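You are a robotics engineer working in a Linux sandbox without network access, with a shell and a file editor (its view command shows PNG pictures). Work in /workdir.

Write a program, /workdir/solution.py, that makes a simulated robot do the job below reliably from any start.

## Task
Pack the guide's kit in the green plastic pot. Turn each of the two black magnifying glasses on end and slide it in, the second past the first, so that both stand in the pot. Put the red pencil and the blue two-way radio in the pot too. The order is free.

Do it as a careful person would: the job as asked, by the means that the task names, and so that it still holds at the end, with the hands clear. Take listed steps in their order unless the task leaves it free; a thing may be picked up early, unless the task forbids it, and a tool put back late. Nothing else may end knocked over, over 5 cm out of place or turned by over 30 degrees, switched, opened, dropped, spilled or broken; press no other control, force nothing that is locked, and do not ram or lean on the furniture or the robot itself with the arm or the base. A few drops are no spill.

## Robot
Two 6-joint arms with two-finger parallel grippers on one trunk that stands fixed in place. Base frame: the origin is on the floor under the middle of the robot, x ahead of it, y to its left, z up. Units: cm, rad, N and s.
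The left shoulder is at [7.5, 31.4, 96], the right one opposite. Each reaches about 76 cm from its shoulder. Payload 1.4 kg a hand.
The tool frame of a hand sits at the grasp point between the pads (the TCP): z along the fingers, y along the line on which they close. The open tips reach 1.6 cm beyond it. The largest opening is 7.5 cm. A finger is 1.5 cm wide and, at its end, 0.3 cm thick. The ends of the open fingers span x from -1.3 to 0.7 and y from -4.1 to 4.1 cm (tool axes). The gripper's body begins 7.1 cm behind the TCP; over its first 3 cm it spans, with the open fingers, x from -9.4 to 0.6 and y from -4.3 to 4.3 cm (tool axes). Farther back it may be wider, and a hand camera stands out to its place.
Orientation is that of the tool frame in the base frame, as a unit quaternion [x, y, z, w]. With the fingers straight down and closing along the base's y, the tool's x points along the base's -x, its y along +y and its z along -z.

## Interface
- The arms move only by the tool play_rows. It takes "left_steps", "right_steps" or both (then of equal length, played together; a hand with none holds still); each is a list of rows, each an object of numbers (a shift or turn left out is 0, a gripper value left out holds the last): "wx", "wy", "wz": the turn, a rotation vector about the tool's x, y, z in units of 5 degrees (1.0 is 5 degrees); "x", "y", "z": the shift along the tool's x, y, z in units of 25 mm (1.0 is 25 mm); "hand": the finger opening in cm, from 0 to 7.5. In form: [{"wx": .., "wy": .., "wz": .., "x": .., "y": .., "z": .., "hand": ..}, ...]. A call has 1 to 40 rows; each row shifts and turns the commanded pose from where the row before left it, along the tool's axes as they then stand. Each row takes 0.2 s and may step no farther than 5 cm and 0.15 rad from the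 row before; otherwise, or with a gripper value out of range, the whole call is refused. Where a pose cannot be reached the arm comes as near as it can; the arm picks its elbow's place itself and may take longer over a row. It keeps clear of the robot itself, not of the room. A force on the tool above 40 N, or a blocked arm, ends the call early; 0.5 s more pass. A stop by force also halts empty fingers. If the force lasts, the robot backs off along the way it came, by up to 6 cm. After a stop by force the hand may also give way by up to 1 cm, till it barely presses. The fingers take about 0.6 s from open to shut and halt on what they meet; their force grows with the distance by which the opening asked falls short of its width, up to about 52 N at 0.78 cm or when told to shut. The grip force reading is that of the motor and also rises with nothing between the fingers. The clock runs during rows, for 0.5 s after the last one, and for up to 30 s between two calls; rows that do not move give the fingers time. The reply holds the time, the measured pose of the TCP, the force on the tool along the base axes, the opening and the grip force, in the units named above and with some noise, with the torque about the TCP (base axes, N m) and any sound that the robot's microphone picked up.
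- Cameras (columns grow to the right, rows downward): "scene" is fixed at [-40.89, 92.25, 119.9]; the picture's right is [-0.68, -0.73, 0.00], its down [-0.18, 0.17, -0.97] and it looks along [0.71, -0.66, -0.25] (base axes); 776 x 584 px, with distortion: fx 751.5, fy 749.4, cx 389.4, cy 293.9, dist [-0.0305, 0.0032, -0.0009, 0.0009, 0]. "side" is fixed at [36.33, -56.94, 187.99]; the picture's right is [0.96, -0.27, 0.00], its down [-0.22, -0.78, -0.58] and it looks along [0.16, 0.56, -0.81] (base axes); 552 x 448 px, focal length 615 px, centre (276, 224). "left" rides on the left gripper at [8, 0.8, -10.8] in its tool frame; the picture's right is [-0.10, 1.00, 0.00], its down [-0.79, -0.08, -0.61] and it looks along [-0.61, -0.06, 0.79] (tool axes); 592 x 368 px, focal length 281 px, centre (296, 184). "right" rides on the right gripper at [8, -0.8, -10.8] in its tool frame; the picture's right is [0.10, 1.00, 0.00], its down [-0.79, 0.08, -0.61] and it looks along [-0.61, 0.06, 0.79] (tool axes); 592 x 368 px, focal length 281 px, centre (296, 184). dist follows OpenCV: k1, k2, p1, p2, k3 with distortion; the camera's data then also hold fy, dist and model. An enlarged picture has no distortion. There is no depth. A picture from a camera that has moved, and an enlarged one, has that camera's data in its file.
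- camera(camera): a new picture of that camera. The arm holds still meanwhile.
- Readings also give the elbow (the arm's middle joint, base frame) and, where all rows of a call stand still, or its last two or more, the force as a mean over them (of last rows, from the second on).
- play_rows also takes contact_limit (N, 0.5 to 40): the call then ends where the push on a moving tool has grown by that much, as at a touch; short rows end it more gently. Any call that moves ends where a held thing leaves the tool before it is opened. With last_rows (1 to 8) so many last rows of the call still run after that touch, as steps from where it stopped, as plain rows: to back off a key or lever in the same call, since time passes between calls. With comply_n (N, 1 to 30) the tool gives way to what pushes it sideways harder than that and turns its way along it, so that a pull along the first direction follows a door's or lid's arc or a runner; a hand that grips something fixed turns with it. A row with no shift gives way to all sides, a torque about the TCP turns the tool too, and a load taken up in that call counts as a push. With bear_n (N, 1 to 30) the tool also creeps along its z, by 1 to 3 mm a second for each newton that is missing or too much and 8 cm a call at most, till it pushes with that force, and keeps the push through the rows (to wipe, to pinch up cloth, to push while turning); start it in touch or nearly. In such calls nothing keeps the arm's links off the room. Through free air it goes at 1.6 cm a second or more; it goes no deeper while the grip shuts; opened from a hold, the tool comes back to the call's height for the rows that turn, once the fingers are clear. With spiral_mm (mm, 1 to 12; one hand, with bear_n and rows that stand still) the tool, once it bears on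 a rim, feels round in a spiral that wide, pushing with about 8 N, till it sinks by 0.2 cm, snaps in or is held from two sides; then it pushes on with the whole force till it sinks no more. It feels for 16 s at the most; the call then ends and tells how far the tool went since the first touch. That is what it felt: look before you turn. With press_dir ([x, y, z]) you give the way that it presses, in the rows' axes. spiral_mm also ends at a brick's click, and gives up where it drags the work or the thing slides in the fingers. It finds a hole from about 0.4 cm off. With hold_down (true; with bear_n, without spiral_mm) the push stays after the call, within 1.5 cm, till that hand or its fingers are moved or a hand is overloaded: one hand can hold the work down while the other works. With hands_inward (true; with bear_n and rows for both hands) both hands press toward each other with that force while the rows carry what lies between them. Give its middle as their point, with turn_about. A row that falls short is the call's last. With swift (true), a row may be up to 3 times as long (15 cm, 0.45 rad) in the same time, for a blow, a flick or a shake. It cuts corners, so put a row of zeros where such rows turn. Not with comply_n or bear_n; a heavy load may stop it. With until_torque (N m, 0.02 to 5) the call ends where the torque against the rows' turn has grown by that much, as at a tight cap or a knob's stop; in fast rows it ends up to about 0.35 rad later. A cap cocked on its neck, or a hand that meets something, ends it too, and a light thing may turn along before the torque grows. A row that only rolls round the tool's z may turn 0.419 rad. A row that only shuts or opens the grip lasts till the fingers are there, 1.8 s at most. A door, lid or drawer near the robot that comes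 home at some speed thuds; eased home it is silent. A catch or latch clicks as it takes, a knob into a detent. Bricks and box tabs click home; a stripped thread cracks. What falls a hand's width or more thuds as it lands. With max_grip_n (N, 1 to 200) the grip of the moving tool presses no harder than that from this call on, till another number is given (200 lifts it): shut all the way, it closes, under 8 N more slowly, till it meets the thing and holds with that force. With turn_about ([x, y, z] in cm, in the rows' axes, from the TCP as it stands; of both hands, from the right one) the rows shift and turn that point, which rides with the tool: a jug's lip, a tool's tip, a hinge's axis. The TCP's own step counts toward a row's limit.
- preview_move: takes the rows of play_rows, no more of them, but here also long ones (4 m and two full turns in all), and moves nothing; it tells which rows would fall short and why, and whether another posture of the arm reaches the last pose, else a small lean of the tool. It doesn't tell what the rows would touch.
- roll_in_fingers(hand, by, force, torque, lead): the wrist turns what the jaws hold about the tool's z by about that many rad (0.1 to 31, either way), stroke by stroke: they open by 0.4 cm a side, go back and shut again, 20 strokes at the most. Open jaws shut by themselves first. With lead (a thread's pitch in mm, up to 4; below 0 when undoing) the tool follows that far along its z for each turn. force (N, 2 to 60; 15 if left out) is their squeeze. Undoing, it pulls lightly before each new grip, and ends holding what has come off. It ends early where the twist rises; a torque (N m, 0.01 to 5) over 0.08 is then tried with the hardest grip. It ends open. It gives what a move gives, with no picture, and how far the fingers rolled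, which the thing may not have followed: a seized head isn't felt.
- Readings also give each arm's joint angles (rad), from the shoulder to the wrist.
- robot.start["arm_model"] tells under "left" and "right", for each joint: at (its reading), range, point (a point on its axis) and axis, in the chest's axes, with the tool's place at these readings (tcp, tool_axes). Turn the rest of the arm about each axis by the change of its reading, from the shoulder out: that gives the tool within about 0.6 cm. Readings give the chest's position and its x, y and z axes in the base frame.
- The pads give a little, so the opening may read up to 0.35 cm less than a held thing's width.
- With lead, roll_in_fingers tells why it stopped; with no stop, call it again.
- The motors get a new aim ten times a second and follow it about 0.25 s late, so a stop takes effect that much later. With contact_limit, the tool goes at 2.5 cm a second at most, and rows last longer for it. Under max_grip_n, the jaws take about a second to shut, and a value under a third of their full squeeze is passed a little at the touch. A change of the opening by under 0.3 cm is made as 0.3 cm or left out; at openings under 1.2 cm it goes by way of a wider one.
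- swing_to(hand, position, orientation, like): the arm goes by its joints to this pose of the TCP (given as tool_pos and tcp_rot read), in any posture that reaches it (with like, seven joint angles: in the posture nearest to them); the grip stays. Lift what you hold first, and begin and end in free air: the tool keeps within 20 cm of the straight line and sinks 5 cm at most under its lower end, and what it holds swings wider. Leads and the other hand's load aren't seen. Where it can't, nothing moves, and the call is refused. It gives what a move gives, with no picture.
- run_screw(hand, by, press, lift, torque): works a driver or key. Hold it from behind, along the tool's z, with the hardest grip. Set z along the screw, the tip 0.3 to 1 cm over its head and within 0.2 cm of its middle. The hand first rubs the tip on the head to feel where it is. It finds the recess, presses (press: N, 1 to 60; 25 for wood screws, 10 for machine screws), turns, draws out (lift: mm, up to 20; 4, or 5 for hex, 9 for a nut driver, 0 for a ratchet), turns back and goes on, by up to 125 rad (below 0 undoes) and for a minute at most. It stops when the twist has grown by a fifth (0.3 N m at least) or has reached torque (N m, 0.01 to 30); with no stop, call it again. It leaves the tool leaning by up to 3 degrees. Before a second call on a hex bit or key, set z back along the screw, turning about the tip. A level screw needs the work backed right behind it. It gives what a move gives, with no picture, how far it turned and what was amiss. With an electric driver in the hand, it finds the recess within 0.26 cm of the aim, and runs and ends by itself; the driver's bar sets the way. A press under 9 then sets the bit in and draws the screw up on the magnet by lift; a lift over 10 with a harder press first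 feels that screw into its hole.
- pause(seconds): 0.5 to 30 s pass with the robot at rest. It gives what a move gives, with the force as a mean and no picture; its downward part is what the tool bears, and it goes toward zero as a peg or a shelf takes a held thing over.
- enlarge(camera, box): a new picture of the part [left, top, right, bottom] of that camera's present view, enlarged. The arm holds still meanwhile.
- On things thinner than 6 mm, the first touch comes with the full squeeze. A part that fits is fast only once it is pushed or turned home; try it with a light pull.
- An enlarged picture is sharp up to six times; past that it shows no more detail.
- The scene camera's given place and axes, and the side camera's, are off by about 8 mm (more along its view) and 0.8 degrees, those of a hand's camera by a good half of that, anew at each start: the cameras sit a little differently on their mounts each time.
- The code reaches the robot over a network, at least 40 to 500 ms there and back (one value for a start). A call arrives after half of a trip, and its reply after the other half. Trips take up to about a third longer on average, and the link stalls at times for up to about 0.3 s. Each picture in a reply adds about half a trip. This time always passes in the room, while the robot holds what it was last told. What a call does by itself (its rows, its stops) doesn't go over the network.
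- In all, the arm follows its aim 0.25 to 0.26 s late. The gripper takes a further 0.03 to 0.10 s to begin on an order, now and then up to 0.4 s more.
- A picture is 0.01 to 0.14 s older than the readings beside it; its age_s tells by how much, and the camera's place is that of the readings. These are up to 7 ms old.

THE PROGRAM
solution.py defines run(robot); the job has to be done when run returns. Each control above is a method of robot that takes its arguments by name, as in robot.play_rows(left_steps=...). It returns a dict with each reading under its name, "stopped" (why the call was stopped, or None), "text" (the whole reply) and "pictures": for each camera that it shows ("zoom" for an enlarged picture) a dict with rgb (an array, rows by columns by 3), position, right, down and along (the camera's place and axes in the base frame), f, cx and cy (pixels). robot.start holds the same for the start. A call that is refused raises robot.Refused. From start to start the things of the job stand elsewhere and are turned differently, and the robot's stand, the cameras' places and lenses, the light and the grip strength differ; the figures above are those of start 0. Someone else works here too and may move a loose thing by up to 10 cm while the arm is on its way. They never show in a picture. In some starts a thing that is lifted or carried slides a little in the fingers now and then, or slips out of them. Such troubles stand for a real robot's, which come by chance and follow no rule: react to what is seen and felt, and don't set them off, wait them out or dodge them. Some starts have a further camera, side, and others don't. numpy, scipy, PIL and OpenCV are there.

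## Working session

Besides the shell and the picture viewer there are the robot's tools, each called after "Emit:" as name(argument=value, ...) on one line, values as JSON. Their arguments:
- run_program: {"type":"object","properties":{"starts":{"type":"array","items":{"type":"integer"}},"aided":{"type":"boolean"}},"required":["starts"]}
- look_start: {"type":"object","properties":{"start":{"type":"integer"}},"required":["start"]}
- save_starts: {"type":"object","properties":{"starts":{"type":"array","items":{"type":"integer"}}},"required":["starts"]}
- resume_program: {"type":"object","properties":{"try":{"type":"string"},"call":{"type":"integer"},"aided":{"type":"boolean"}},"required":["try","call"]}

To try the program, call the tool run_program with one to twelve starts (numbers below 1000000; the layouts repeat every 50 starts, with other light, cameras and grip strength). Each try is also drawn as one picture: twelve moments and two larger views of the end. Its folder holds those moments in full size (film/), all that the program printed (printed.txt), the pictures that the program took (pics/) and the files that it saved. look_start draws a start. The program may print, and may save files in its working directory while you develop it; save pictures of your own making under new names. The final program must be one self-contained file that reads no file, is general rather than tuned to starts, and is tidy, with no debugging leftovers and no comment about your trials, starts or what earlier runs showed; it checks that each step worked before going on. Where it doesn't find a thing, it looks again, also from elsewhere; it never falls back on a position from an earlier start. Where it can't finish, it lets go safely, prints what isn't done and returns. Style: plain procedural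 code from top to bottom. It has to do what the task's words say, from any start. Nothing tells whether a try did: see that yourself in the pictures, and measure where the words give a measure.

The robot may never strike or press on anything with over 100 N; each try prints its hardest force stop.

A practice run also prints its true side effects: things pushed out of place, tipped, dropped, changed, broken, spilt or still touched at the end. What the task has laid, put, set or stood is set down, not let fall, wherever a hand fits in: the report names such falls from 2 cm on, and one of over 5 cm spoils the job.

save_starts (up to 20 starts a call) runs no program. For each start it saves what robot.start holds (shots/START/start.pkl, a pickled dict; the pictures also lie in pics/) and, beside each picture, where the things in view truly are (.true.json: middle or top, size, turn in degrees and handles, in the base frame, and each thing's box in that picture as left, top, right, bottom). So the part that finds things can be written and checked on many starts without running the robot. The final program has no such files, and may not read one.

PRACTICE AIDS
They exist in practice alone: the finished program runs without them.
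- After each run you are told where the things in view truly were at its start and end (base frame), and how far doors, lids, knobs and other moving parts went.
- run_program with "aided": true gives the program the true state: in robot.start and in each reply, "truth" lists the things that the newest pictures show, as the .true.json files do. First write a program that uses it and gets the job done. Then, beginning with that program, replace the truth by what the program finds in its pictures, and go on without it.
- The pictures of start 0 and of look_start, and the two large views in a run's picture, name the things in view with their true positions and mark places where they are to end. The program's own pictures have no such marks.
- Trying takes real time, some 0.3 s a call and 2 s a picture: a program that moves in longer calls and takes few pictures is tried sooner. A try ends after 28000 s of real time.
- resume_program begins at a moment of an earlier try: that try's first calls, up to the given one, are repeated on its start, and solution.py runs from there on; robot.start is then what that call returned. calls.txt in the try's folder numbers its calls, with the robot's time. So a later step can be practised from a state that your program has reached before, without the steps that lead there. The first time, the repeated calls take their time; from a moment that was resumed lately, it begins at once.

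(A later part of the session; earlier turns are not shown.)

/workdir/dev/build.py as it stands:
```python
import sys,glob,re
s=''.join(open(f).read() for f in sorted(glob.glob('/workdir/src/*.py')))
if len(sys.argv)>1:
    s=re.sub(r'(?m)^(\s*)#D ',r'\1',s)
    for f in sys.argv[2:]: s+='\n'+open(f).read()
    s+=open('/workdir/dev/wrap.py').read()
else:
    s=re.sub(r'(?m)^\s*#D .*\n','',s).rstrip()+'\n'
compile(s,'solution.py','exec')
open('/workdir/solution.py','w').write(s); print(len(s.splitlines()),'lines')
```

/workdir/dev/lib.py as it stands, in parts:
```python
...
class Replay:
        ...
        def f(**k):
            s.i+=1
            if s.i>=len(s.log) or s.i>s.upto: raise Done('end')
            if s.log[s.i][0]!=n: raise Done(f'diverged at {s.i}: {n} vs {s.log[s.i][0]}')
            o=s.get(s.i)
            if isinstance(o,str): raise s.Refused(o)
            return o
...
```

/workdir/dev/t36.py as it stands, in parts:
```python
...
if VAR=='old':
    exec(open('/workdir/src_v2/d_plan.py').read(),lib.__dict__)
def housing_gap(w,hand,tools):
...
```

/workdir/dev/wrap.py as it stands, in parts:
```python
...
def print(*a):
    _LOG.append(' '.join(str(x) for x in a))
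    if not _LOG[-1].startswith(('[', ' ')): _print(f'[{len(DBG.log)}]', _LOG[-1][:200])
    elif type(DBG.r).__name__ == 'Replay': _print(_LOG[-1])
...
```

```bash
cd /workdir && mv src_v2/src src_final1 && sed -i 's#src_v2/d_plan.py#src_final1/d_plan.py#' dev/t36.py && cd dev && export OMP_NUM_THREADS=1 OPENBLAS_NUM_THREADS=1; (python3 t36.py old $(seq 0 24) > o1.txt 2>&1 &) ; python3 t36.py old $(seq 25 49) > o2.txt 2>&1; sleep 20; cat o1.txt o2.txt > t36_old.txt; python3 - <<'E'
o=open('t36_old.txt').read().split('\n'); n=open('t36_new.txt').read().split('\n')
for a,b in zip(o,n):
    if not a: continue
    fa,fb=a.split(),b.split()
    if abs(float(fa[7])-float(fb[7]))>0.3 or float(fa[4])<3.0 or float(fa[5])<2.0: print('old',a); print('new',b)
E
```

```text
old  1 wall 65.8 gap  1.3  3.5 tot  5.9  lD1.1 | lD2.1 | rD1.1 | rD1.6 |
new  1 wall 65.8 gap  3.6  3.5 tot  6.0  lD1.1 | lD2.1 | rD1.1 | rD1.7 |
old  2 wall 66.8 gap  1.9  4.3 tot  6.2  rD1.1 | lD1.7 | rD1.1 | rD2.3 |
new  2 wall 66.8 gap  3.5  4.3 tot  6.4  rD1.1 | lD1.8 | rD1.1 | rD2.4 |
old 12 wall 71.8 gap  5.9  1.3 tot 10.3  rD1.5 | lT5.0 lD2.1 | rD1.7 | rD2.1 |
new 12 wall 71.8 gap  5.9  1.3 tot 10.4  rD1.5 | lT5.0 lD2.1 | rD1.8 | rD2.1 |
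old 27 wall 67.8 gap  2.4  2.2 tot  8.7  lD1.1 | lT4.6 lD1.7 | rD1.2 | rD1.7 |
new 27 wall 67.8 gap  3.9  2.2 tot  8.9  lD1.1 | lT4.6 lD1.7 | rD1.4 | rD1.8 |
old 30 wall 71.8 gap  9.0  0.8 tot  6.3  lD1.1 | lD2.0 | rD1.9 | rD1.4 |
new 30 wall 71.8 gap  9.0  0.8 tot  6.6  lD1.1 | lD2.0 | rD2.1 | rD1.4 |
old 36 wall 66.8 gap  1.9  4.5 tot  6.5  lD1.1 | lD2.1 | rD1.1 | rD2.2 |
new 36 wall 66.8 gap  2.5  4.5 tot  7.4  lD1.1 | lD2.5 | rD1.1 | rD2.7 |
old 38 wall 67.8 gap  5.4  2.9 tot  9.0  rD1.2 | lD2.2 | rD1.1 | rT4.5 lD1.4 |
new 38 wall 67.8 gap  8.1  3.3 tot  9.4  rD1.2 | lD2.6 | rD1.1 | rT4.5 lD1.4 |
old 39 wall 71.8 gap  4.0  0.9 tot 11.1  lD1.1 | lT4.8 lD1.7 | rD3.9 | rD1.3 |
new 39 wall 71.8 gap  4.0  0.9 tot 11.3  lD1.1 | lT4.9 lD1.8 | rD4.0 | rD1.3 |
old 42 wall 71.8 gap  2.5  3.6 tot  9.2  lD1.1 | lD4.0 | rD1.2 | lD2.9 |
new 42 wall 71.8 gap  2.7  3.5 tot  9.3  lD1.1 | lD4.0 | rD1.2 | lD2.9 |
old 45 wall 71.8 gap  6.6  2.7 tot  9.3  lD1.1 | lD2.4 | rD1.3 | rT4.5 lD1.4 |
new 45 wall 71.8 gap  6.6  2.7 tot  9.7  lD1.1 | lD2.8 | rD1.3 | rT4.5 lD1.4 |
old 49 wall 65.8 gap  0.5  3.5 tot  7.6  lD1.2 | lD4.0 | rD1.1 | rD1.4 |
new 49 wall 65.8 gap  5.0  3.5 tot  8.2  lD1.2 | lT4.6 lD1.7 | rD1.1 | rD1.4 |
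```

```bash
cd /workdir && python3 dev/build.py dbg
```

```text
1821 lines
```

Emit:
run_program(starts=[1833])

```text
start 1833: the program ran to its end; ended at 305 s after 242 calls; force stops 0; side effects: none; picture: runs/027_start1833/film.png
truly, at the start (base frame, cm): magnifying glass middle [55.3, 27.3, 70.6], turned 5.0 degrees; plastic plant pot middle [64.7, -1.0, 76.0], turned 157.0 degrees; magnifying glass middle [43.5, 10.3, 70.6], turned -90.0 degrees; coloured pencil middle [52.8, -13.9, 70.4], turned 8.0 degrees; two-way radio middle [59.8, -18.3, 79.2], turned -111.0 degrees; computer mouse middle [45.2, 57.3, 71.9], turned -60.0 degrees; award certificate stand middle [61.0, 57.3, 92.0], turned -88.0 degrees
truly, at the end (base frame, cm): magnifying glass middle [67.5, -0.8, 79.1], turned 12.0 degrees; plastic plant pot middle [65.0, -1.0, 76.0], turned 156.0 degrees; magnifying glass middle [67.6, -3.1, 79.4], turned -41.0 degrees; coloured pencil middle [62.5, -5.2, 77.4], turned 147.0 degrees; two-way radio middle [63.2, 0.2, 79.6], turned -128.0 degrees; computer mouse middle [45.2, 57.3, 71.9], turned -60.0 degrees; award certificate stand middle [61.0, 57.3, 92.0], turned -88.0 degrees
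truly, parts that move: magnifier cupboard door turns from 0 (shut) to 100 (open) degrees: 0 at the start, 0 to 0 on the way, 0 at the end; binocular cupboard door turns from 0 (shut) to 100 (open) degrees: 0 at the start, 0 to 0 on the way, 0 at the end
[77] Setback: the second glass has been moved
[243] The kit is packed.
real 766 cpu 80
```

```bash
cd /workdir && cut -c1-200 runs/027_start1833/log.txt | head -60; python3 - <<'E'
import pickle
s,room=pickle.load(open('runs/027_start1833/states.pkl','rb')); print(room.wall, room.front)
log=pickle.load(open('runs/027_start1833/calls.pkl','rb'))
print([i for i,(n,k,o) in enumerate(log) if not isinstance(o,str) and 'leant' in o['text']])
E
```

```text
[13] look pot/c:sc9si9le9ri9le9le9ri9 gla/c:sc9si9le9ri9le9le9ri9ri9 gla/c:sc9si8ri9le9le9ri9ri9 pen/c:sc9si9le9ri9le9le9ri9ri9 rad/c:sc5si6le9ri9le9 err [-1  1 -1] [-3 -3  5]
[13] PLAN first glass counter left insert at [0. 0.] cost 1.1 dip -0 s 15.0
[19] look pot/c:sc9si9le9ri9 gla/c:sc9si9le9ri9 gla/c:si8 pen/c:sc9si9ri9 rad/c:sc6si6le9 err [ 0  1 -1] [-3 -2  5]
  hover off [ 0.3 -0.8  0.1] [-0.8 -0.8 -0.6]
[25] look pot/c:sc9si9le9ri9 gla/c:sc9si9le9ri9 gla/c:si8 pen/c:sc9si9ri9 rad/c:sc6si6le9 err [ 0  1 -1] [-3 -2  5]
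  hover off [-0.1 -0.2 -0.1] [ 0.  -0.2  0.3]
  step lag [-0.2  0.4 -0.8] F [0.4 0.9 2.1]
  grasp off [-0.1  0.3 -0.1] [-0.2  0.1 -0.2]
  width 1.33 56.3
[38] PLAN first glass held left insert at [0. 0.] cost 0.5 dip -0 s 15.0
[44] look pot/c:sc9si8ri4 gla/h:sc9si8ri9le9 gla/c:sc8ri9 pen/c:sc9si9ri9 rad/c:sc5si9ri8 err [ 2 -1 -1] [-1 -4  3]
  line up [-1.9 -1.4  0. ] [-0.3 -0.9  0.5]
[52] look pot/c:sc9si9ri9 gla/h:sc9si8ri9le9 gla/c:sc8ri9 pen/c:sc9si9ri9 rad/c:sc6si9ri8 err [ 2  1 -1] [-1 -5  3]
  line up [ 0.3 -0.5  0. ] [0.  0.  0.5]
  step lag [-0.1 -0.  -1.9] F [ 0.1 -0.1  2.5]
[57] look pot/c:sc9si9ri8 gla/h:sc9si9ri9le9 gla/c:sc8ri9 pen/c:sc9si9ri9 rad/c:sc6si8ri8 err [ 3  1 -1] [-2 -5  2]
  aside 0.2 pot 0.2
  step lag [ 0.4 -0.1  0.9] F [-4.8  3.1  1.8]
[62] look pot/c:sc9si9le9ri8 gla/h:sc9si6ri8 gla/c:sc8ri9 pen/c:sc9ri9 rad/c:sc5si7le9ri8 err [ 2  1 -1] [-1 -5  3]
  aside 0.2 pot 0.2
  step lag [ 0.   0.  -0.1] F [-8.4  3.9  2.2]
  step lag [ 0.   0.  -0.6] F [-7.   3.8  1.7]
[70] look pot/c:sc9si9le9ri9 gla/p:sc9si7le7ri9 gla/c:sc8ri9 pen/c:sc9ri9 rad/c:sc5si8le9ri8 err [ 2  0 -1] [-1 -5  3]
[70] PLAN second glass counter left transfer [54. 35.] cost 4.3 dip -24 s 14.5
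[77] look pot/c:sc9si9ri9 gla/p:sc9si7 gla/c:sc7si9le9ri9 pen/c:sc9si9ri9 rad/c:sc6 err [ 1 -1  0] [-2 -1  5]
Setback: the second glass has been moved
[83] look pot/c:sc8si9le9ri9 gla/p:sc9si7le8 gla/c:sc9si9le9ri9 pen/c:sc9si9le9ri9 rad/c:sc6si6le9 err [-1  0 -1] [-3 -2  5]
[83] PLAN second glass counter left insert at [-1.   0.6] cost 2.7 dip -12 s 14.7
[89] look pot/c:sc9si9le9ri9 gla/p:sc9si7 gla/c:sc9si9le9ri9 pen/c:sc9si9ri9 err [ 0  1 -1] [-3 -2  5]
  hover off [-0.9 -0.4  0.7] [-0.2 -0.8 -0.8]
[97] look pot/c:sc9si9le9ri9 gla/p:sc9si7 gla/c:sc9si9le9ri9 pen/c:sc9si9ri9 err [ 0  1 -1] [-3 -2  5]
  hover off [ 0.  -0.6  0. ] [0.1 0.1 0. ]
  step lag [-0.  -0.  -1.2] F [-9.7  1.1  2.3]
  grasp off [-0.1  0.8 -0.1] [-0.3 -0.1 -0.4]
  width 1.36 56.9
[107] PLAN second glass held left insert at [-1.   0.6] cost 1.3 dip -12 s 14.7
[113] look pot/c:sc8si8ri4 gla/p:sc9si7ri8 gla/h:sc9si7ri7le9 pen/c:sc9si9 rad/c:sc6ri9 err [ 2 -1 -2] [-2 -3  4]
  line up [-3.7 -4.   0.8] [ 0.7 -0.3  1.6]
[119] look pot/c:sc9si8ri9 gla/p:sc9si7ri9 gla/h:sc9si7ri9le9 pen/c:sc9 rad/c:sc6ri9 err [ 3 -1 -1] [-2 -3  4]
  line up [-0.9  0.4  0.7] [-0.1  0.   0.1]
  step lag [ 0.3 -0.1  0.5] F [-1.6  0.4  1.9]
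[124] look pot/c:sc8si9ri8 gla/p:sc9si8ri5 gla/h:sc8si6ri6le9 pen/c:sc9 rad/c:sc5si7ri9 err [ 2  0 -2] [-2 -3  4]
  aside 0.1 pot 0.1
  step lag [-0.2 -0.2  0.2] F [-3.1  0.9  1.3]
[129] look pot/c:sc8si9le8ri8 gla/p:sc9si7ri7 gla/h:sc9si7ri7 pen/c:sc9 rad/c:sc5si6ri9 err [1 0 0] [-2 -3  3]
  aside 0.4 pot 0.1
  step lag [-0.2 -0.1  0.7] F [-4.4  2.3  3.7]
  step lag [ 0.1 -0.1  0.1] F [-6.3  3.3  1.2]
[137] look pot/c:sc8si9le7ri8 gla/p:sc4si9ri5 gla/p:sc7si6ri5 pen/c:sc9 rad/c:sc5si6le9ri9 err [ 3  0 -2] [-2 -3  3]
[137] PLAN radio counter right insert at [-1.9  1.1] cost 1.2 dip 20 s 15.3
[145] look pot/c:sc9si9le7ri8 gla/p:si9le6 gla/p:si5ri5 pen/c:sc9si9le9 rad/c:sc6si6le9ri9 err [-1  0 -2] [-4 -4  0]
  hover off [2.4 0.7 0. ] [ 0.2  0.4 -0.9]
  step lag [-0.   0.1 -0.2] F [-6.6 -0.9  3.9]
  grasp off [ 0.1  0.6 -0.1] [-0.   0.1 -0.2]
  width 0.98 56.1
[149] PLAN radio held right insert at [-1.6  1.4] cost 0.6 dip 20 s 15.3
[155] look pot/c:sc8si8le7 gla/p:si8le7 gla/p:sc7si5 pen/c:sc9si9le9 rad/h:sc9si7le6ri9 err [ 1  1 -2] [-3 -3  0]
  line up [ 0.8 -2.2 -0. ] [ 1.8  0.1 -0.2]
[163] look pot/c:sc8si8le8 gla/p:si7le7 gla/p:sc7si4 pen/c:sc9si9le9 rad/h:sc9si5le7ri9 err [ 1  1 -2] [-3 -3 -1]
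  line up [-0.1  0.6 -0. ] [-0.  -0.2 -0. ]
72.2846557825147 37.0
[]
```

```bash
cd /workdir && python3 dev/build.py && python3 dev/lint.py && cp solution.py dev/final_2.py && md5sum solution.py && diff dev/final_1.py solution.py
```

```text
1744 lines
unused ['run'] dups set()
77e8ab263f433db0f88f3df94f646b24  solution.py
933,934c933,935
<     groups = [(tools, hand_balls(gap)), (fore, beads(0 * Z, FOREARM * Z, 4.0, 6)),
<               (link, np.array([[0, 0, 2.5, 3.6], [-3.5, 0, 7.4, 3.3], [-6.3, 0, 7.4, 3.3]]))]
---
>     motor_end = np.c_[disc(2.3, -8.9, corners=6)[:, ::-1] + WRIST_LINK * Z, np.full(6, 1.2)]
>     wrist = np.vstack([[0, 0, 2.5, 3.6], beads([-3.5, 0, WRIST_LINK], [-6.5, 0, WRIST_LINK], 3.3, 2), motor_end])
>     groups = [(tools, hand_balls(gap)), (fore, beads(0 * Z, FOREARM * Z, 4.0, 6)), (link, wrist)]
970c971,974
<     """The least room round the arm at each tool pose, allowing for the doubt in the tool's orientation."""
---
>     """The least room round the arm at each tool pose, allowing for the doubt in the tool's orientation.
> 
>     The wall is given twice that allowance, since the wrist would lean on it unfelt.
>     """
972a977
>     doubt = 0.04 * np.minimum(lever, 20)
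974c979,980
<     return (np.minimum(gaps(world, around, centres, radii), above) - 0.04 * np.minimum(lever, 20)).min(-1)
---
>     before_wall = world.room.wall - centres[..., 0] - radii - doubt
>     return (np.minimum(gaps(world, around, centres, radii), np.minimum(above, before_wall)) - doubt).min(-1)
```

Emit:
run_program(starts=[3033,3149,3201,3352,3427,3536,3642,3730,3839,3912,4031,4114])

```text
start 3033: the program ran to its end; ended at 308 s after 248 calls; force stops 0; side effects: none; picture: runs/028_start3033/film.png
truly, at the start (base frame, cm): magnifying glass middle [55.3, 27.3, 70.6], turned 5.0 degrees; plastic plant pot middle [64.7, -1.0, 76.0], turned 157.0 degrees; magnifying glass middle [43.5, 10.4, 70.6], turned -90.0 degrees; coloured pencil middle [52.8, -13.9, 70.4], turned 8.0 degrees; two-way radio middle [59.8, -18.3, 79.2], turned -111.0 degrees; computer mouse middle [45.2, 57.3, 71.9], turned -60.0 degrees; award certificate stand middle [61.0, 57.3, 92.0], turned -88.0 degrees
truly, at the end (base frame, cm): magnifying glass middle [64.9, -4.2, 79.1], turned -99.0 degrees; plastic plant pot middle [65.0, -1.4, 76.0], turned 158.0 degrees; magnifying glass middle [67.0, -3.8, 79.4], turned -52.0 degrees; coloured pencil middle [61.4, -2.8, 77.4], turned 135.0 degrees; two-way radio middle [63.6, 0.3, 79.6], turned -139.0 degrees; computer mouse middle [45.2, 57.3, 71.9], turned -60.0 degrees; award certificate stand middle [61.0, 57.3, 92.0], turned -88.0 degrees
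truly, parts that move: magnifier cupboard door turns from 0 (shut) to 100 (open) degrees: 0 at the start, 0 to 0 on the way, 0 at the end; binocular cupboard door turns from 0 (shut) to 100 (open) degrees: 0 at the start, 0 to 0 on the way, 0 at the end
The kit is packed.

start 3149: the program ran to its end; ended at 427 s after 249 calls; force stops 0; side effects: none; picture: runs/028_start3149/film.png
truly, at the start (base frame, cm): magnifying glass middle [46.4, 19.5, 70.6], turned -17.0 degrees; plastic plant pot middle [48.1, -7.2, 76.0], turned 75.0 degrees; magnifying glass middle [33.3, 1.0, 70.6], turned -90.0 degrees; coloured pencil middle [40.0, -24.8, 70.4], turned 6.0 degrees; two-way radio middle [60.7, -20.6, 79.2], turned -13.0 degrees; award certificate stand middle [50.8, 48.0, 92.0], turned -88.0 degrees; computer mouse middle [35.0, 48.0, 71.9], turned -60.0 degrees
truly, at the end (base frame, cm): magnifying glass middle [50.7, -8.4, 79.0], turned -41.0 degrees; plastic plant pot middle [48.2, -7.5, 76.0], turned 78.0 degrees; magnifying glass middle [51.9, -6.5, 79.1], turned 36.0 degrees; coloured pencil middle [47.3, -11.3, 77.4], turned 178.0 degrees; two-way radio middle [46.0, -7.5, 79.6], turned 89.0 degrees; award certificate stand middle [50.8, 48.0, 92.0], turned -88.0 degrees; computer mouse middle [35.0, 48.0, 71.9], turned -60.0 degrees
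truly, parts that move: binocular cupboard door turns from 0 (shut) to 100 (open) degrees: 0 at the start, 0 to 0 on the way, 0 at the end; magnifier cupboard door turns from 0 (shut) to 100 (open) degrees: 0 at the start, 0 to 0 on the way, 0 at the end
The kit is packed.

start 3201: the program ran to its end; ended at 305 s after 238 calls; force stops 0; side effects: none; picture: runs/028_start3201/film.png
truly, at the start (base frame, cm): magnifying glass middle [41.9, 20.3, 70.6], turned -103.0 degrees; plastic plant pot middle [55.9, -13.0, 76.0], turned -52.0 degrees; magnifying glass middle [38.5, -2.1, 70.6], turned -90.0 degrees; coloured pencil middle [41.0, -26.4, 70.4], turned -89.0 degrees; two-way radio middle [59.1, -27.4, 79.2], turned -154.0 degrees; award certificate stand middle [56.0, 44.9, 92.0], turned -88.0 degrees; computer mouse middle [40.2, 44.9, 71.9], turned -60.0 degrees
truly, at the end (base frame, cm): magnifying glass middle [58.3, -16.4, 79.2], turned -46.0 degrees; plastic plant pot middle [56.2, -13.3, 76.0], turned -52.0 degrees; magnifying glass middle [55.7, -16.4, 78.9], turned -102.0 degrees; coloured pencil middle [52.7, -14.0, 77.4], turned -65.0 degrees; two-way radio middle [56.4, -13.6, 79.6], turned -155.0 degrees; award certificate stand middle [56.0, 44.9, 92.0], turned -88.0 degrees; computer mouse middle [40.2, 44.9, 71.9], turned -60.0 degrees
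truly, parts that move: magnifier cupboard door turns from 0 (shut) to 100 (open) degrees: 0 at the start, 0 to 0 on the way, 0 at the end; binocular cupboard door turns from 0 (shut) to 100 (open) degrees: 0 at the start, 0 to 0 on the way, 0 at the end
The kit is packed.

start 3352: the program ran to its end; ended at 484 s after 342 calls; force stops 0; side effects: none; picture: runs/028_start3352/film.png
truly, at the start (base frame, cm): magnifying glass middle [42.0, 18.7, 70.6], turned -90.0 degrees; plastic plant pot middle [57.8, 3.9, 76.0], turned 163.0 degrees; magnifying glass middle [39.2, -3.3, 70.6], turned -55.0 degrees; coloured pencil middle [46.6, -30.3, 70.4], turned 57.0 degrees; two-way radio middle [60.0, -26.1, 79.2], turned -15.0 degrees; award certificate stand middle [56.0, 47.6, 92.0], turned -88.0 degrees; computer mouse middle [40.2, 47.6, 71.9], turned -60.0 degrees
truly, at the end (base frame, cm): magnifying glass middle [60.4, 3.5, 79.1], turned -22.0 degrees; plastic plant pot middle [57.9, 4.0, 76.0], turned 161.0 degrees; magnifying glass middle [61.4, 4.3, 79.1], turned -20.0 degrees; coloured pencil middle [54.2, 6.2, 77.2], turned -60.0 degrees; two-way radio middle [56.1, 2.7, 79.6], turned -55.0 degrees; award certificate stand middle [56.0, 47.6, 92.0], turned -88.0 degrees; computer mouse middle [40.2, 47.6, 71.9], turned -60.0 degrees
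truly, parts that move: binocular cupboard door turns from 0 (shut) to 100 (open) degrees: 0 at the start, 0 to 0 on the way, 0 at the end; magnifier cupboard door turns from 0 (shut) to 100 (open) degrees: 0 at the start, 0 to 0 on the way, 0 at the end
Setback: stopped in row 8 (right hand): the held thing left the tool; the commanded pose is now the measured one
Setback: the pencil has been moved
Setback: stopped in row 9 (right hand): the held thing left the tool; the commanded pose is now the measured one
The kit is packed.

start 3427: the program ran to its end; ended at 420 s after 307 calls; force stops 0; side effects: none; picture: runs/028_start3427/film.png
truly, at the start (base frame, cm): magnifying glass middle [49.7, 16.4, 70.6], turned 3.0 degrees; plastic plant pot middle [38.9, -13.2, 76.0], turned 6.0 degrees; magnifying glass middle [33.3, 7.4, 70.6], turned 84.0 degrees; coloured pencil middle [45.0, -26.9, 70.4], turned -133.0 degrees; two-way radio middle [61.5, -21.3, 79.2], turned 136.0 degrees; award certificate stand middle [52.5, 43.0, 92.0], turned -88.0 degrees; computer mouse middle [36.7, 43.0, 71.9], turned -60.0 degrees
truly, at the end (base frame, cm): magnifying glass middle [40.2, -14.6, 79.5], turned -57.0 degrees; plastic plant pot middle [39.1, -13.4, 76.0], turned 5.0 degrees; magnifying glass middle [40.9, -15.7, 79.5], turned -56.0 degrees; coloured pencil middle [35.5, -14.6, 77.4], turned -18.0 degrees; two-way radio middle [38.2, -11.5, 79.6], turned -154.0 degrees; award certificate stand middle [52.5, 43.0, 92.0], turned -88.0 degrees; computer mouse middle [36.7, 43.0, 71.9], turned -60.0 degrees
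truly, parts that move: magnifier cupboard door turns from 0 (shut) to 100 (open) degrees: 0 at the start, 0 to 0 on the way, 0 at the end; binocular cupboard door turns from 0 (shut) to 100 (open) degrees: 0 at the start, 0 to 0 on the way, 0 at the end
Setback: stopped in row 4 (left hand): the held thing left the tool; the commanded pose is now the measured one
Setback: stopped in row 4 (left hand): the held thing left the tool; the commanded pose is now the measured one
Setback: right hand out of reach, approached as far as the arm can: row 16 (row 16: the arm would meet the robot's body; short by 0.8 cm and 0.052 rad)
The kit is packed.

start 3536: the program ran to its end; ended at 354 s after 252 calls; force stops 0; side effects: none; picture: runs/028_start3536/film.png
truly, at the start (base frame, cm): magnifying glass middle [44.2, 37.6, 70.6], turned -11.0 degrees; plastic plant pot middle [57.5, 2.2, 76.0], turned 155.0 degrees; magnifying glass middle [34.1, 14.3, 70.6], turned -95.0 degrees; coloured pencil middle [47.1, -16.0, 70.4], turned 67.0 degrees; two-way radio middle [51.4, -25.8, 79.2], turned 29.0 degrees
truly, at the end (base frame, cm): magnifying glass middle [59.1, 1.8, 79.5], turned -28.0 degrees; plastic plant pot middle [57.6, 2.1, 76.0], turned 155.0 degrees; magnifying glass middle [60.3, 1.4, 79.5], turned 1.0 degrees; coloured pencil middle [55.6, -2.3, 77.4], turned 138.0 degrees; two-way radio middle [55.8, 2.5, 79.6], turned 66.0 degrees; computer mouse middle [40.2, 62.7, 71.9], turned -60.0 degrees; award certificate stand middle [56.0, 62.7, 92.0], turned -88.0 degrees
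truly, parts that move: magnifier cupboard door turns from 0 (shut) to 100 (open) degrees: 0 at the start, 0 to 0 on the way, 0 at the end; binocular cupboard door turns from 0 (shut) to 100 (open) degrees: 0 at the start, 0 to 0 on the way, 0 at the end
Setback: stopped in row 4 (right hand): the held thing left the tool; the commanded pose is now the measured one
The kit is packed.

start 3642: the program ran to its end; ended at 551 s after 342 calls; force stops 0; side effects: none; picture: runs/028_start3642/film.png
truly, at the start (base frame, cm): magnifying glass middle [58.0, 31.5, 70.6], turned -53.0 degrees; plastic plant pot middle [62.2, 7.3, 76.0], turned 34.0 degrees; magnifying glass middle [43.5, 16.3, 70.6], turned -90.0 degrees; coloured pencil middle [46.7, -10.2, 70.4], turned 138.0 degrees; two-way radio middle [60.2, -25.8, 79.2], turned -161.0 degrees; computer mouse middle [45.2, 63.3, 71.9], turned -60.0 degrees; award certificate stand middle [61.0, 63.3, 92.0], turned -88.0 degrees
truly, at the end (base frame, cm): magnifying glass middle [64.7, 7.0, 79.1], turned 15.0 degrees; plastic plant pot middle [62.2, 7.3, 76.0], turned 34.0 degrees; magnifying glass middle [64.7, 4.9, 79.2], turned -64.0 degrees; coloured pencil middle [59.5, 4.9, 77.4], turned -115.0 degrees; two-way radio middle [60.3, 8.3, 79.6], turned 61.0 degrees; computer mouse middle [45.2, 63.3, 71.9], turned -60.0 degrees
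truly, parts that move: magnifier cupboard door turns from 0 (shut) to 100 (open) degrees: 0 at the start, 0 to 0 on the way, 0 at the end; binocular cupboard door turns from 0 (shut) to 100 (open) degrees: 0 at the start, 0 to 0 on the way, 0 at the end
Setback: stopped in row 4 (left hand): the held thing left the tool; the commanded pose is now the measured one
Setback: stopped in row 7 (right hand): the held thing left the tool; the commanded pose is now the measured one
Setback: stopped in row 5 (right hand): the held thing left the tool; the commanded pose is now the measured one
The kit is packed.

start 3730: the program ran to its end; ended at 403 s after 306 calls; force stops 0; side effects: none; picture: runs/028_start3730/film.png
truly, at the start (base frame, cm): magnifying glass middle [49.2, 39.6, 70.6], turned -89.0 degrees; plastic plant pot middle [59.4, 8.2, 76.0], turned 66.0 degrees; magnifying glass middle [40.7, 5.8, 70.6], turned -85.0 degrees; coloured pencil middle [39.9, -12.1, 70.4], turned 2.0 degrees; two-way radio middle [67.9, -18.3, 79.2], turned -153.0 degrees; computer mouse middle [45.2, 59.0, 71.9], turned -60.0 degrees; award certificate stand middle [61.0, 59.0, 92.0], turned -88.0 degrees
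truly, at the end (base frame, cm): magnifying glass middle [62.8, 7.3, 79.3], turned -14.0 degrees; plastic plant pot middle [59.5, 8.1, 76.0], turned 67.0 degrees; magnifying glass middle [61.1, 5.4, 79.0], turned -68.0 degrees; coloured pencil middle [57.7, 4.9, 77.4], turned 97.0 degrees; two-way radio middle [57.4, 8.6, 79.6], turned -105.0 degrees; computer mouse middle [45.2, 59.0, 71.9], turned -60.0 degrees; award certificate stand middle [61.0, 59.0, 92.0], turned -88.0 degrees
truly, parts that move: magnifier cupboard door turns from 0 (shut) to 100 (open) degrees: 0 at the start, 0 to 0 on the way, 0 at the end; binocular cupboard door turns from 0 (shut) to 100 (open) degrees: 0 at the start, 0 to 0 on the way, 0 at the end
Setback: the second glass is not in the fingers
Setback: right hand out of reach, approached as far as the arm can: row 1 (row 1: the arm is stretched; short by 0.5 cm and 0.0 rad)
Setback: stopped in row 4 (right hand): the held thing left the tool; the commanded pose is now the measured one
The kit is packed.

start 3839: the program ran to its end; ended at 291 s after 238 calls; force stops 0; side effects: none; picture: runs/028_start3839/film.png
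truly, at the start (base frame, cm): magnifying glass middle [58.8, 29.1, 70.6], turned 5.0 degrees; plastic plant pot middle [59.1, 3.2, 76.0], turned -67.0 degrees; magnifying glass middle [41.1, 19.8, 70.6], turned 81.0 degrees; coloured pencil middle [54.9, -15.7, 70.4], turned 180.0 degrees; two-way radio middle [67.7, -19.5, 79.2], turned 152.0 degrees; computer mouse middle [45.2, 52.7, 71.9], turned -60.0 degrees; award certificate stand middle [61.0, 52.7, 92.0], turned -88.0 degrees
truly, at the end (base frame, cm): magnifying glass middle [60.9, 2.7, 79.5], turned -28.0 degrees; plastic plant pot middle [59.3, 3.2, 76.0], turned -67.0 degrees; magnifying glass middle [61.6, 1.5, 79.5], turned -43.0 degrees; coloured pencil middle [57.0, 0.1, 77.4], turned -42.0 degrees; two-way radio middle [57.9, 4.8, 79.6], turned -139.0 degrees; computer mouse middle [45.2, 52.7, 71.9], turned -60.0 degrees; award certificate stand middle [61.0, 52.7, 92.0], turned -88.0 degrees
truly, parts that move: magnifier cupboard door turns from 0 (shut) to 100 (open) degrees: 0 at the start, 0 to 0 on the way, 0 at the end; binocular cupboard door turns from 0 (shut) to 100 (open) degrees: 0 at the start, 0 to 0 on the way, 0 at the end
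The kit is packed.

start 3912: the program ran to its end; ended at 335 s after 260 calls; force stops 0; side effects: none; picture: runs/028_start3912/film.png
truly, at the start (base frame, cm): magnifying glass middle [53.0, 17.2, 70.6], turned -13.0 degrees; plastic plant pot middle [63.1, -1.1, 76.0], turned -2.0 degrees; magnifying glass middle [43.5, -1.7, 70.6], turned -90.0 degrees; coloured pencil middle [42.8, -18.2, 70.4], turned -72.0 degrees; two-way radio middle [66.4, -18.4, 79.2], turned -159.0 degrees; computer mouse middle [45.2, 45.2, 71.9], turned -60.0 degrees; award certificate stand middle [61.0, 45.2, 92.0], turned -88.0 degrees
truly, at the end (base frame, cm): magnifying glass middle [64.7, 1.2, 79.0], turned 72.0 degrees; plastic plant pot middle [63.3, -1.1, 76.0], turned -3.0 degrees; magnifying glass middle [66.1, 1.4, 79.1], turned 58.0 degrees; coloured pencil middle [59.0, 0.3, 77.1], turned -106.0 degrees; two-way radio middle [61.4, -2.2, 79.6], turned -61.0 degrees; computer mouse middle [45.2, 45.2, 71.9], turned -60.0 degrees; award certificate stand middle [61.0, 45.2, 92.0], turned -88.0 degrees
truly, parts that move: binocular cupboard door turns from 0 (shut) to 100 (open) degrees: 0 at the start, 0 to 0 on the way, 0 at the end; magnifier cupboard door turns from 0 (shut) to 100 (open) degrees: 0 at the start, 0 to 0 on the way, 0 at the end
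The kit is packed.

start 4031: the program ran to its end; ended at 382 s after 257 calls; force stops 0; side effects: none; picture: runs/028_start4031/film.png
truly, at the start (base frame, cm): magnifying glass middle [60.2, 43.3, 70.6], turned 40.0 degrees; plastic plant pot middle [49.6, 24.7, 76.0], turned -91.0 degrees; magnifying glass middle [36.6, 25.0, 70.6], turned -88.0 degrees; coloured pencil middle [40.1, 5.6, 70.4], turned 61.0 degrees; two-way radio middle [57.6, -19.6, 79.2], turned 83.0 degrees; computer mouse middle [45.2, 69.3, 71.9], turned -60.0 degrees
truly, at the end (base frame, cm): magnifying glass middle [50.8, 26.6, 79.4], turned 55.0 degrees; plastic plant pot middle [49.6, 24.8, 76.0], turned -91.0 degrees; magnifying glass middle [51.2, 27.9, 79.3], turned 74.0 degrees; coloured pencil middle [45.9, 26.3, 77.4], turned -39.0 degrees; two-way radio middle [48.3, 22.9, 79.6], turned 145.0 degrees
truly, parts that move: magnifier cupboard door turns from 0 (shut) to 100 (open) degrees: 0 at the start, 0 to 0 on the way, 0 at the end; binocular cupboard door turns from 0 (shut) to 100 (open) degrees: 0 at the start, 0 to 0 on the way, 0 at the end
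The kit is packed.

start 4114: the program ran to its end; ended at 366 s after 273 calls; force stops 0; side effects: none; picture: runs/028_start4114/film.png
truly, at the start (base frame, cm): magnifying glass middle [52.3, 34.6, 70.6], turned 10.0 degrees; plastic plant pot middle [54.6, 16.2, 76.0], turned 80.0 degrees; magnifying glass middle [39.1, 15.3, 70.6], turned -89.0 degrees; coloured pencil middle [41.9, -10.2, 70.4], turned -2.0 degrees; two-way radio middle [65.9, -10.1, 79.2], turned -106.0 degrees; computer mouse middle [45.2, 61.4, 71.9], turned -60.0 degrees; award certificate stand middle [61.0, 61.4, 92.0], turned -88.0 degrees
truly, at the end (base frame, cm): magnifying glass middle [55.6, 13.6, 79.1], turned -82.0 degrees; plastic plant pot middle [54.8, 16.1, 76.0], turned 80.0 degrees; magnifying glass middle [56.9, 13.2, 79.1], turned -73.0 degrees; coloured pencil middle [51.7, 14.4, 77.4], turned 151.0 degrees; two-way radio middle [53.0, 17.5, 79.6], turned -127.0 degrees; computer mouse middle [45.2, 61.4, 71.9], turned -60.0 degrees
truly, parts that move: magnifier cupboard door turns from 0 (shut) to 100 (open) degrees: 0 at the start, 0 to 0 on the way, 0 at the end; binocular cupboard door turns from 0 (shut) to 100 (open) degrees: 0 at the start, 0 to 0 on the way, 0 at the end
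Setback: stopped in row 4 (left hand): the held thing left the tool; the commanded pose is now the measured one
The kit is packed.
```

```bash
cd /workdir; for r in 017 018 022 023 024 028; do echo $r $(cat runs/${r}_*/printed.txt | grep -c "left the tool") in $(grep -l "left the tool" runs/${r}_*/printed.txt | wc -l); done; cat dev/slips.py; python3 - <<'E'
from PIL import Image
import glob
ds=sorted(glob.glob('runs/028_*'))
W=Image.new('RGB',(1920,1200))
for i,d in enumerate(ds):
    fs=sorted(glob.glob(d+'/pics/*_zoom.png'),key=lambda f:int(f.split('/')[-1].split('_')[0]))
    im=Image.open(d+'/film.png').convert('RGB').crop((0,600,640,1000)); im=im.crop((80,0,560,400))
    W.paste(im,((i%4)*480,(i//4)*400))
W.save('dev/m1.png')
E
```

```text
017 6 in 4
018 1 in 1
022 5 in 4
023 1 in 1
024 2 in 2
028 10 in 6
exec(open('/workdir/dev/lib.py').read())
for d in sorted(glob.glob('runs/*/calls.pkl')):
    log=pickle.load(open(d,'rb'))
    for i,(n,k,o) in enumerate(log):
        if not isinstance(o,str) and o.get('stopped'):
            h='left' if 'left hand' in o['stopped'] else 'right'
            print(d[5:-10],i,'t%.0f'%o['clock'],o['stopped'][:70],np.array(o[h+'_tool_pos']),len(k.get('left_steps',k.get('right_steps',[]))))
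```

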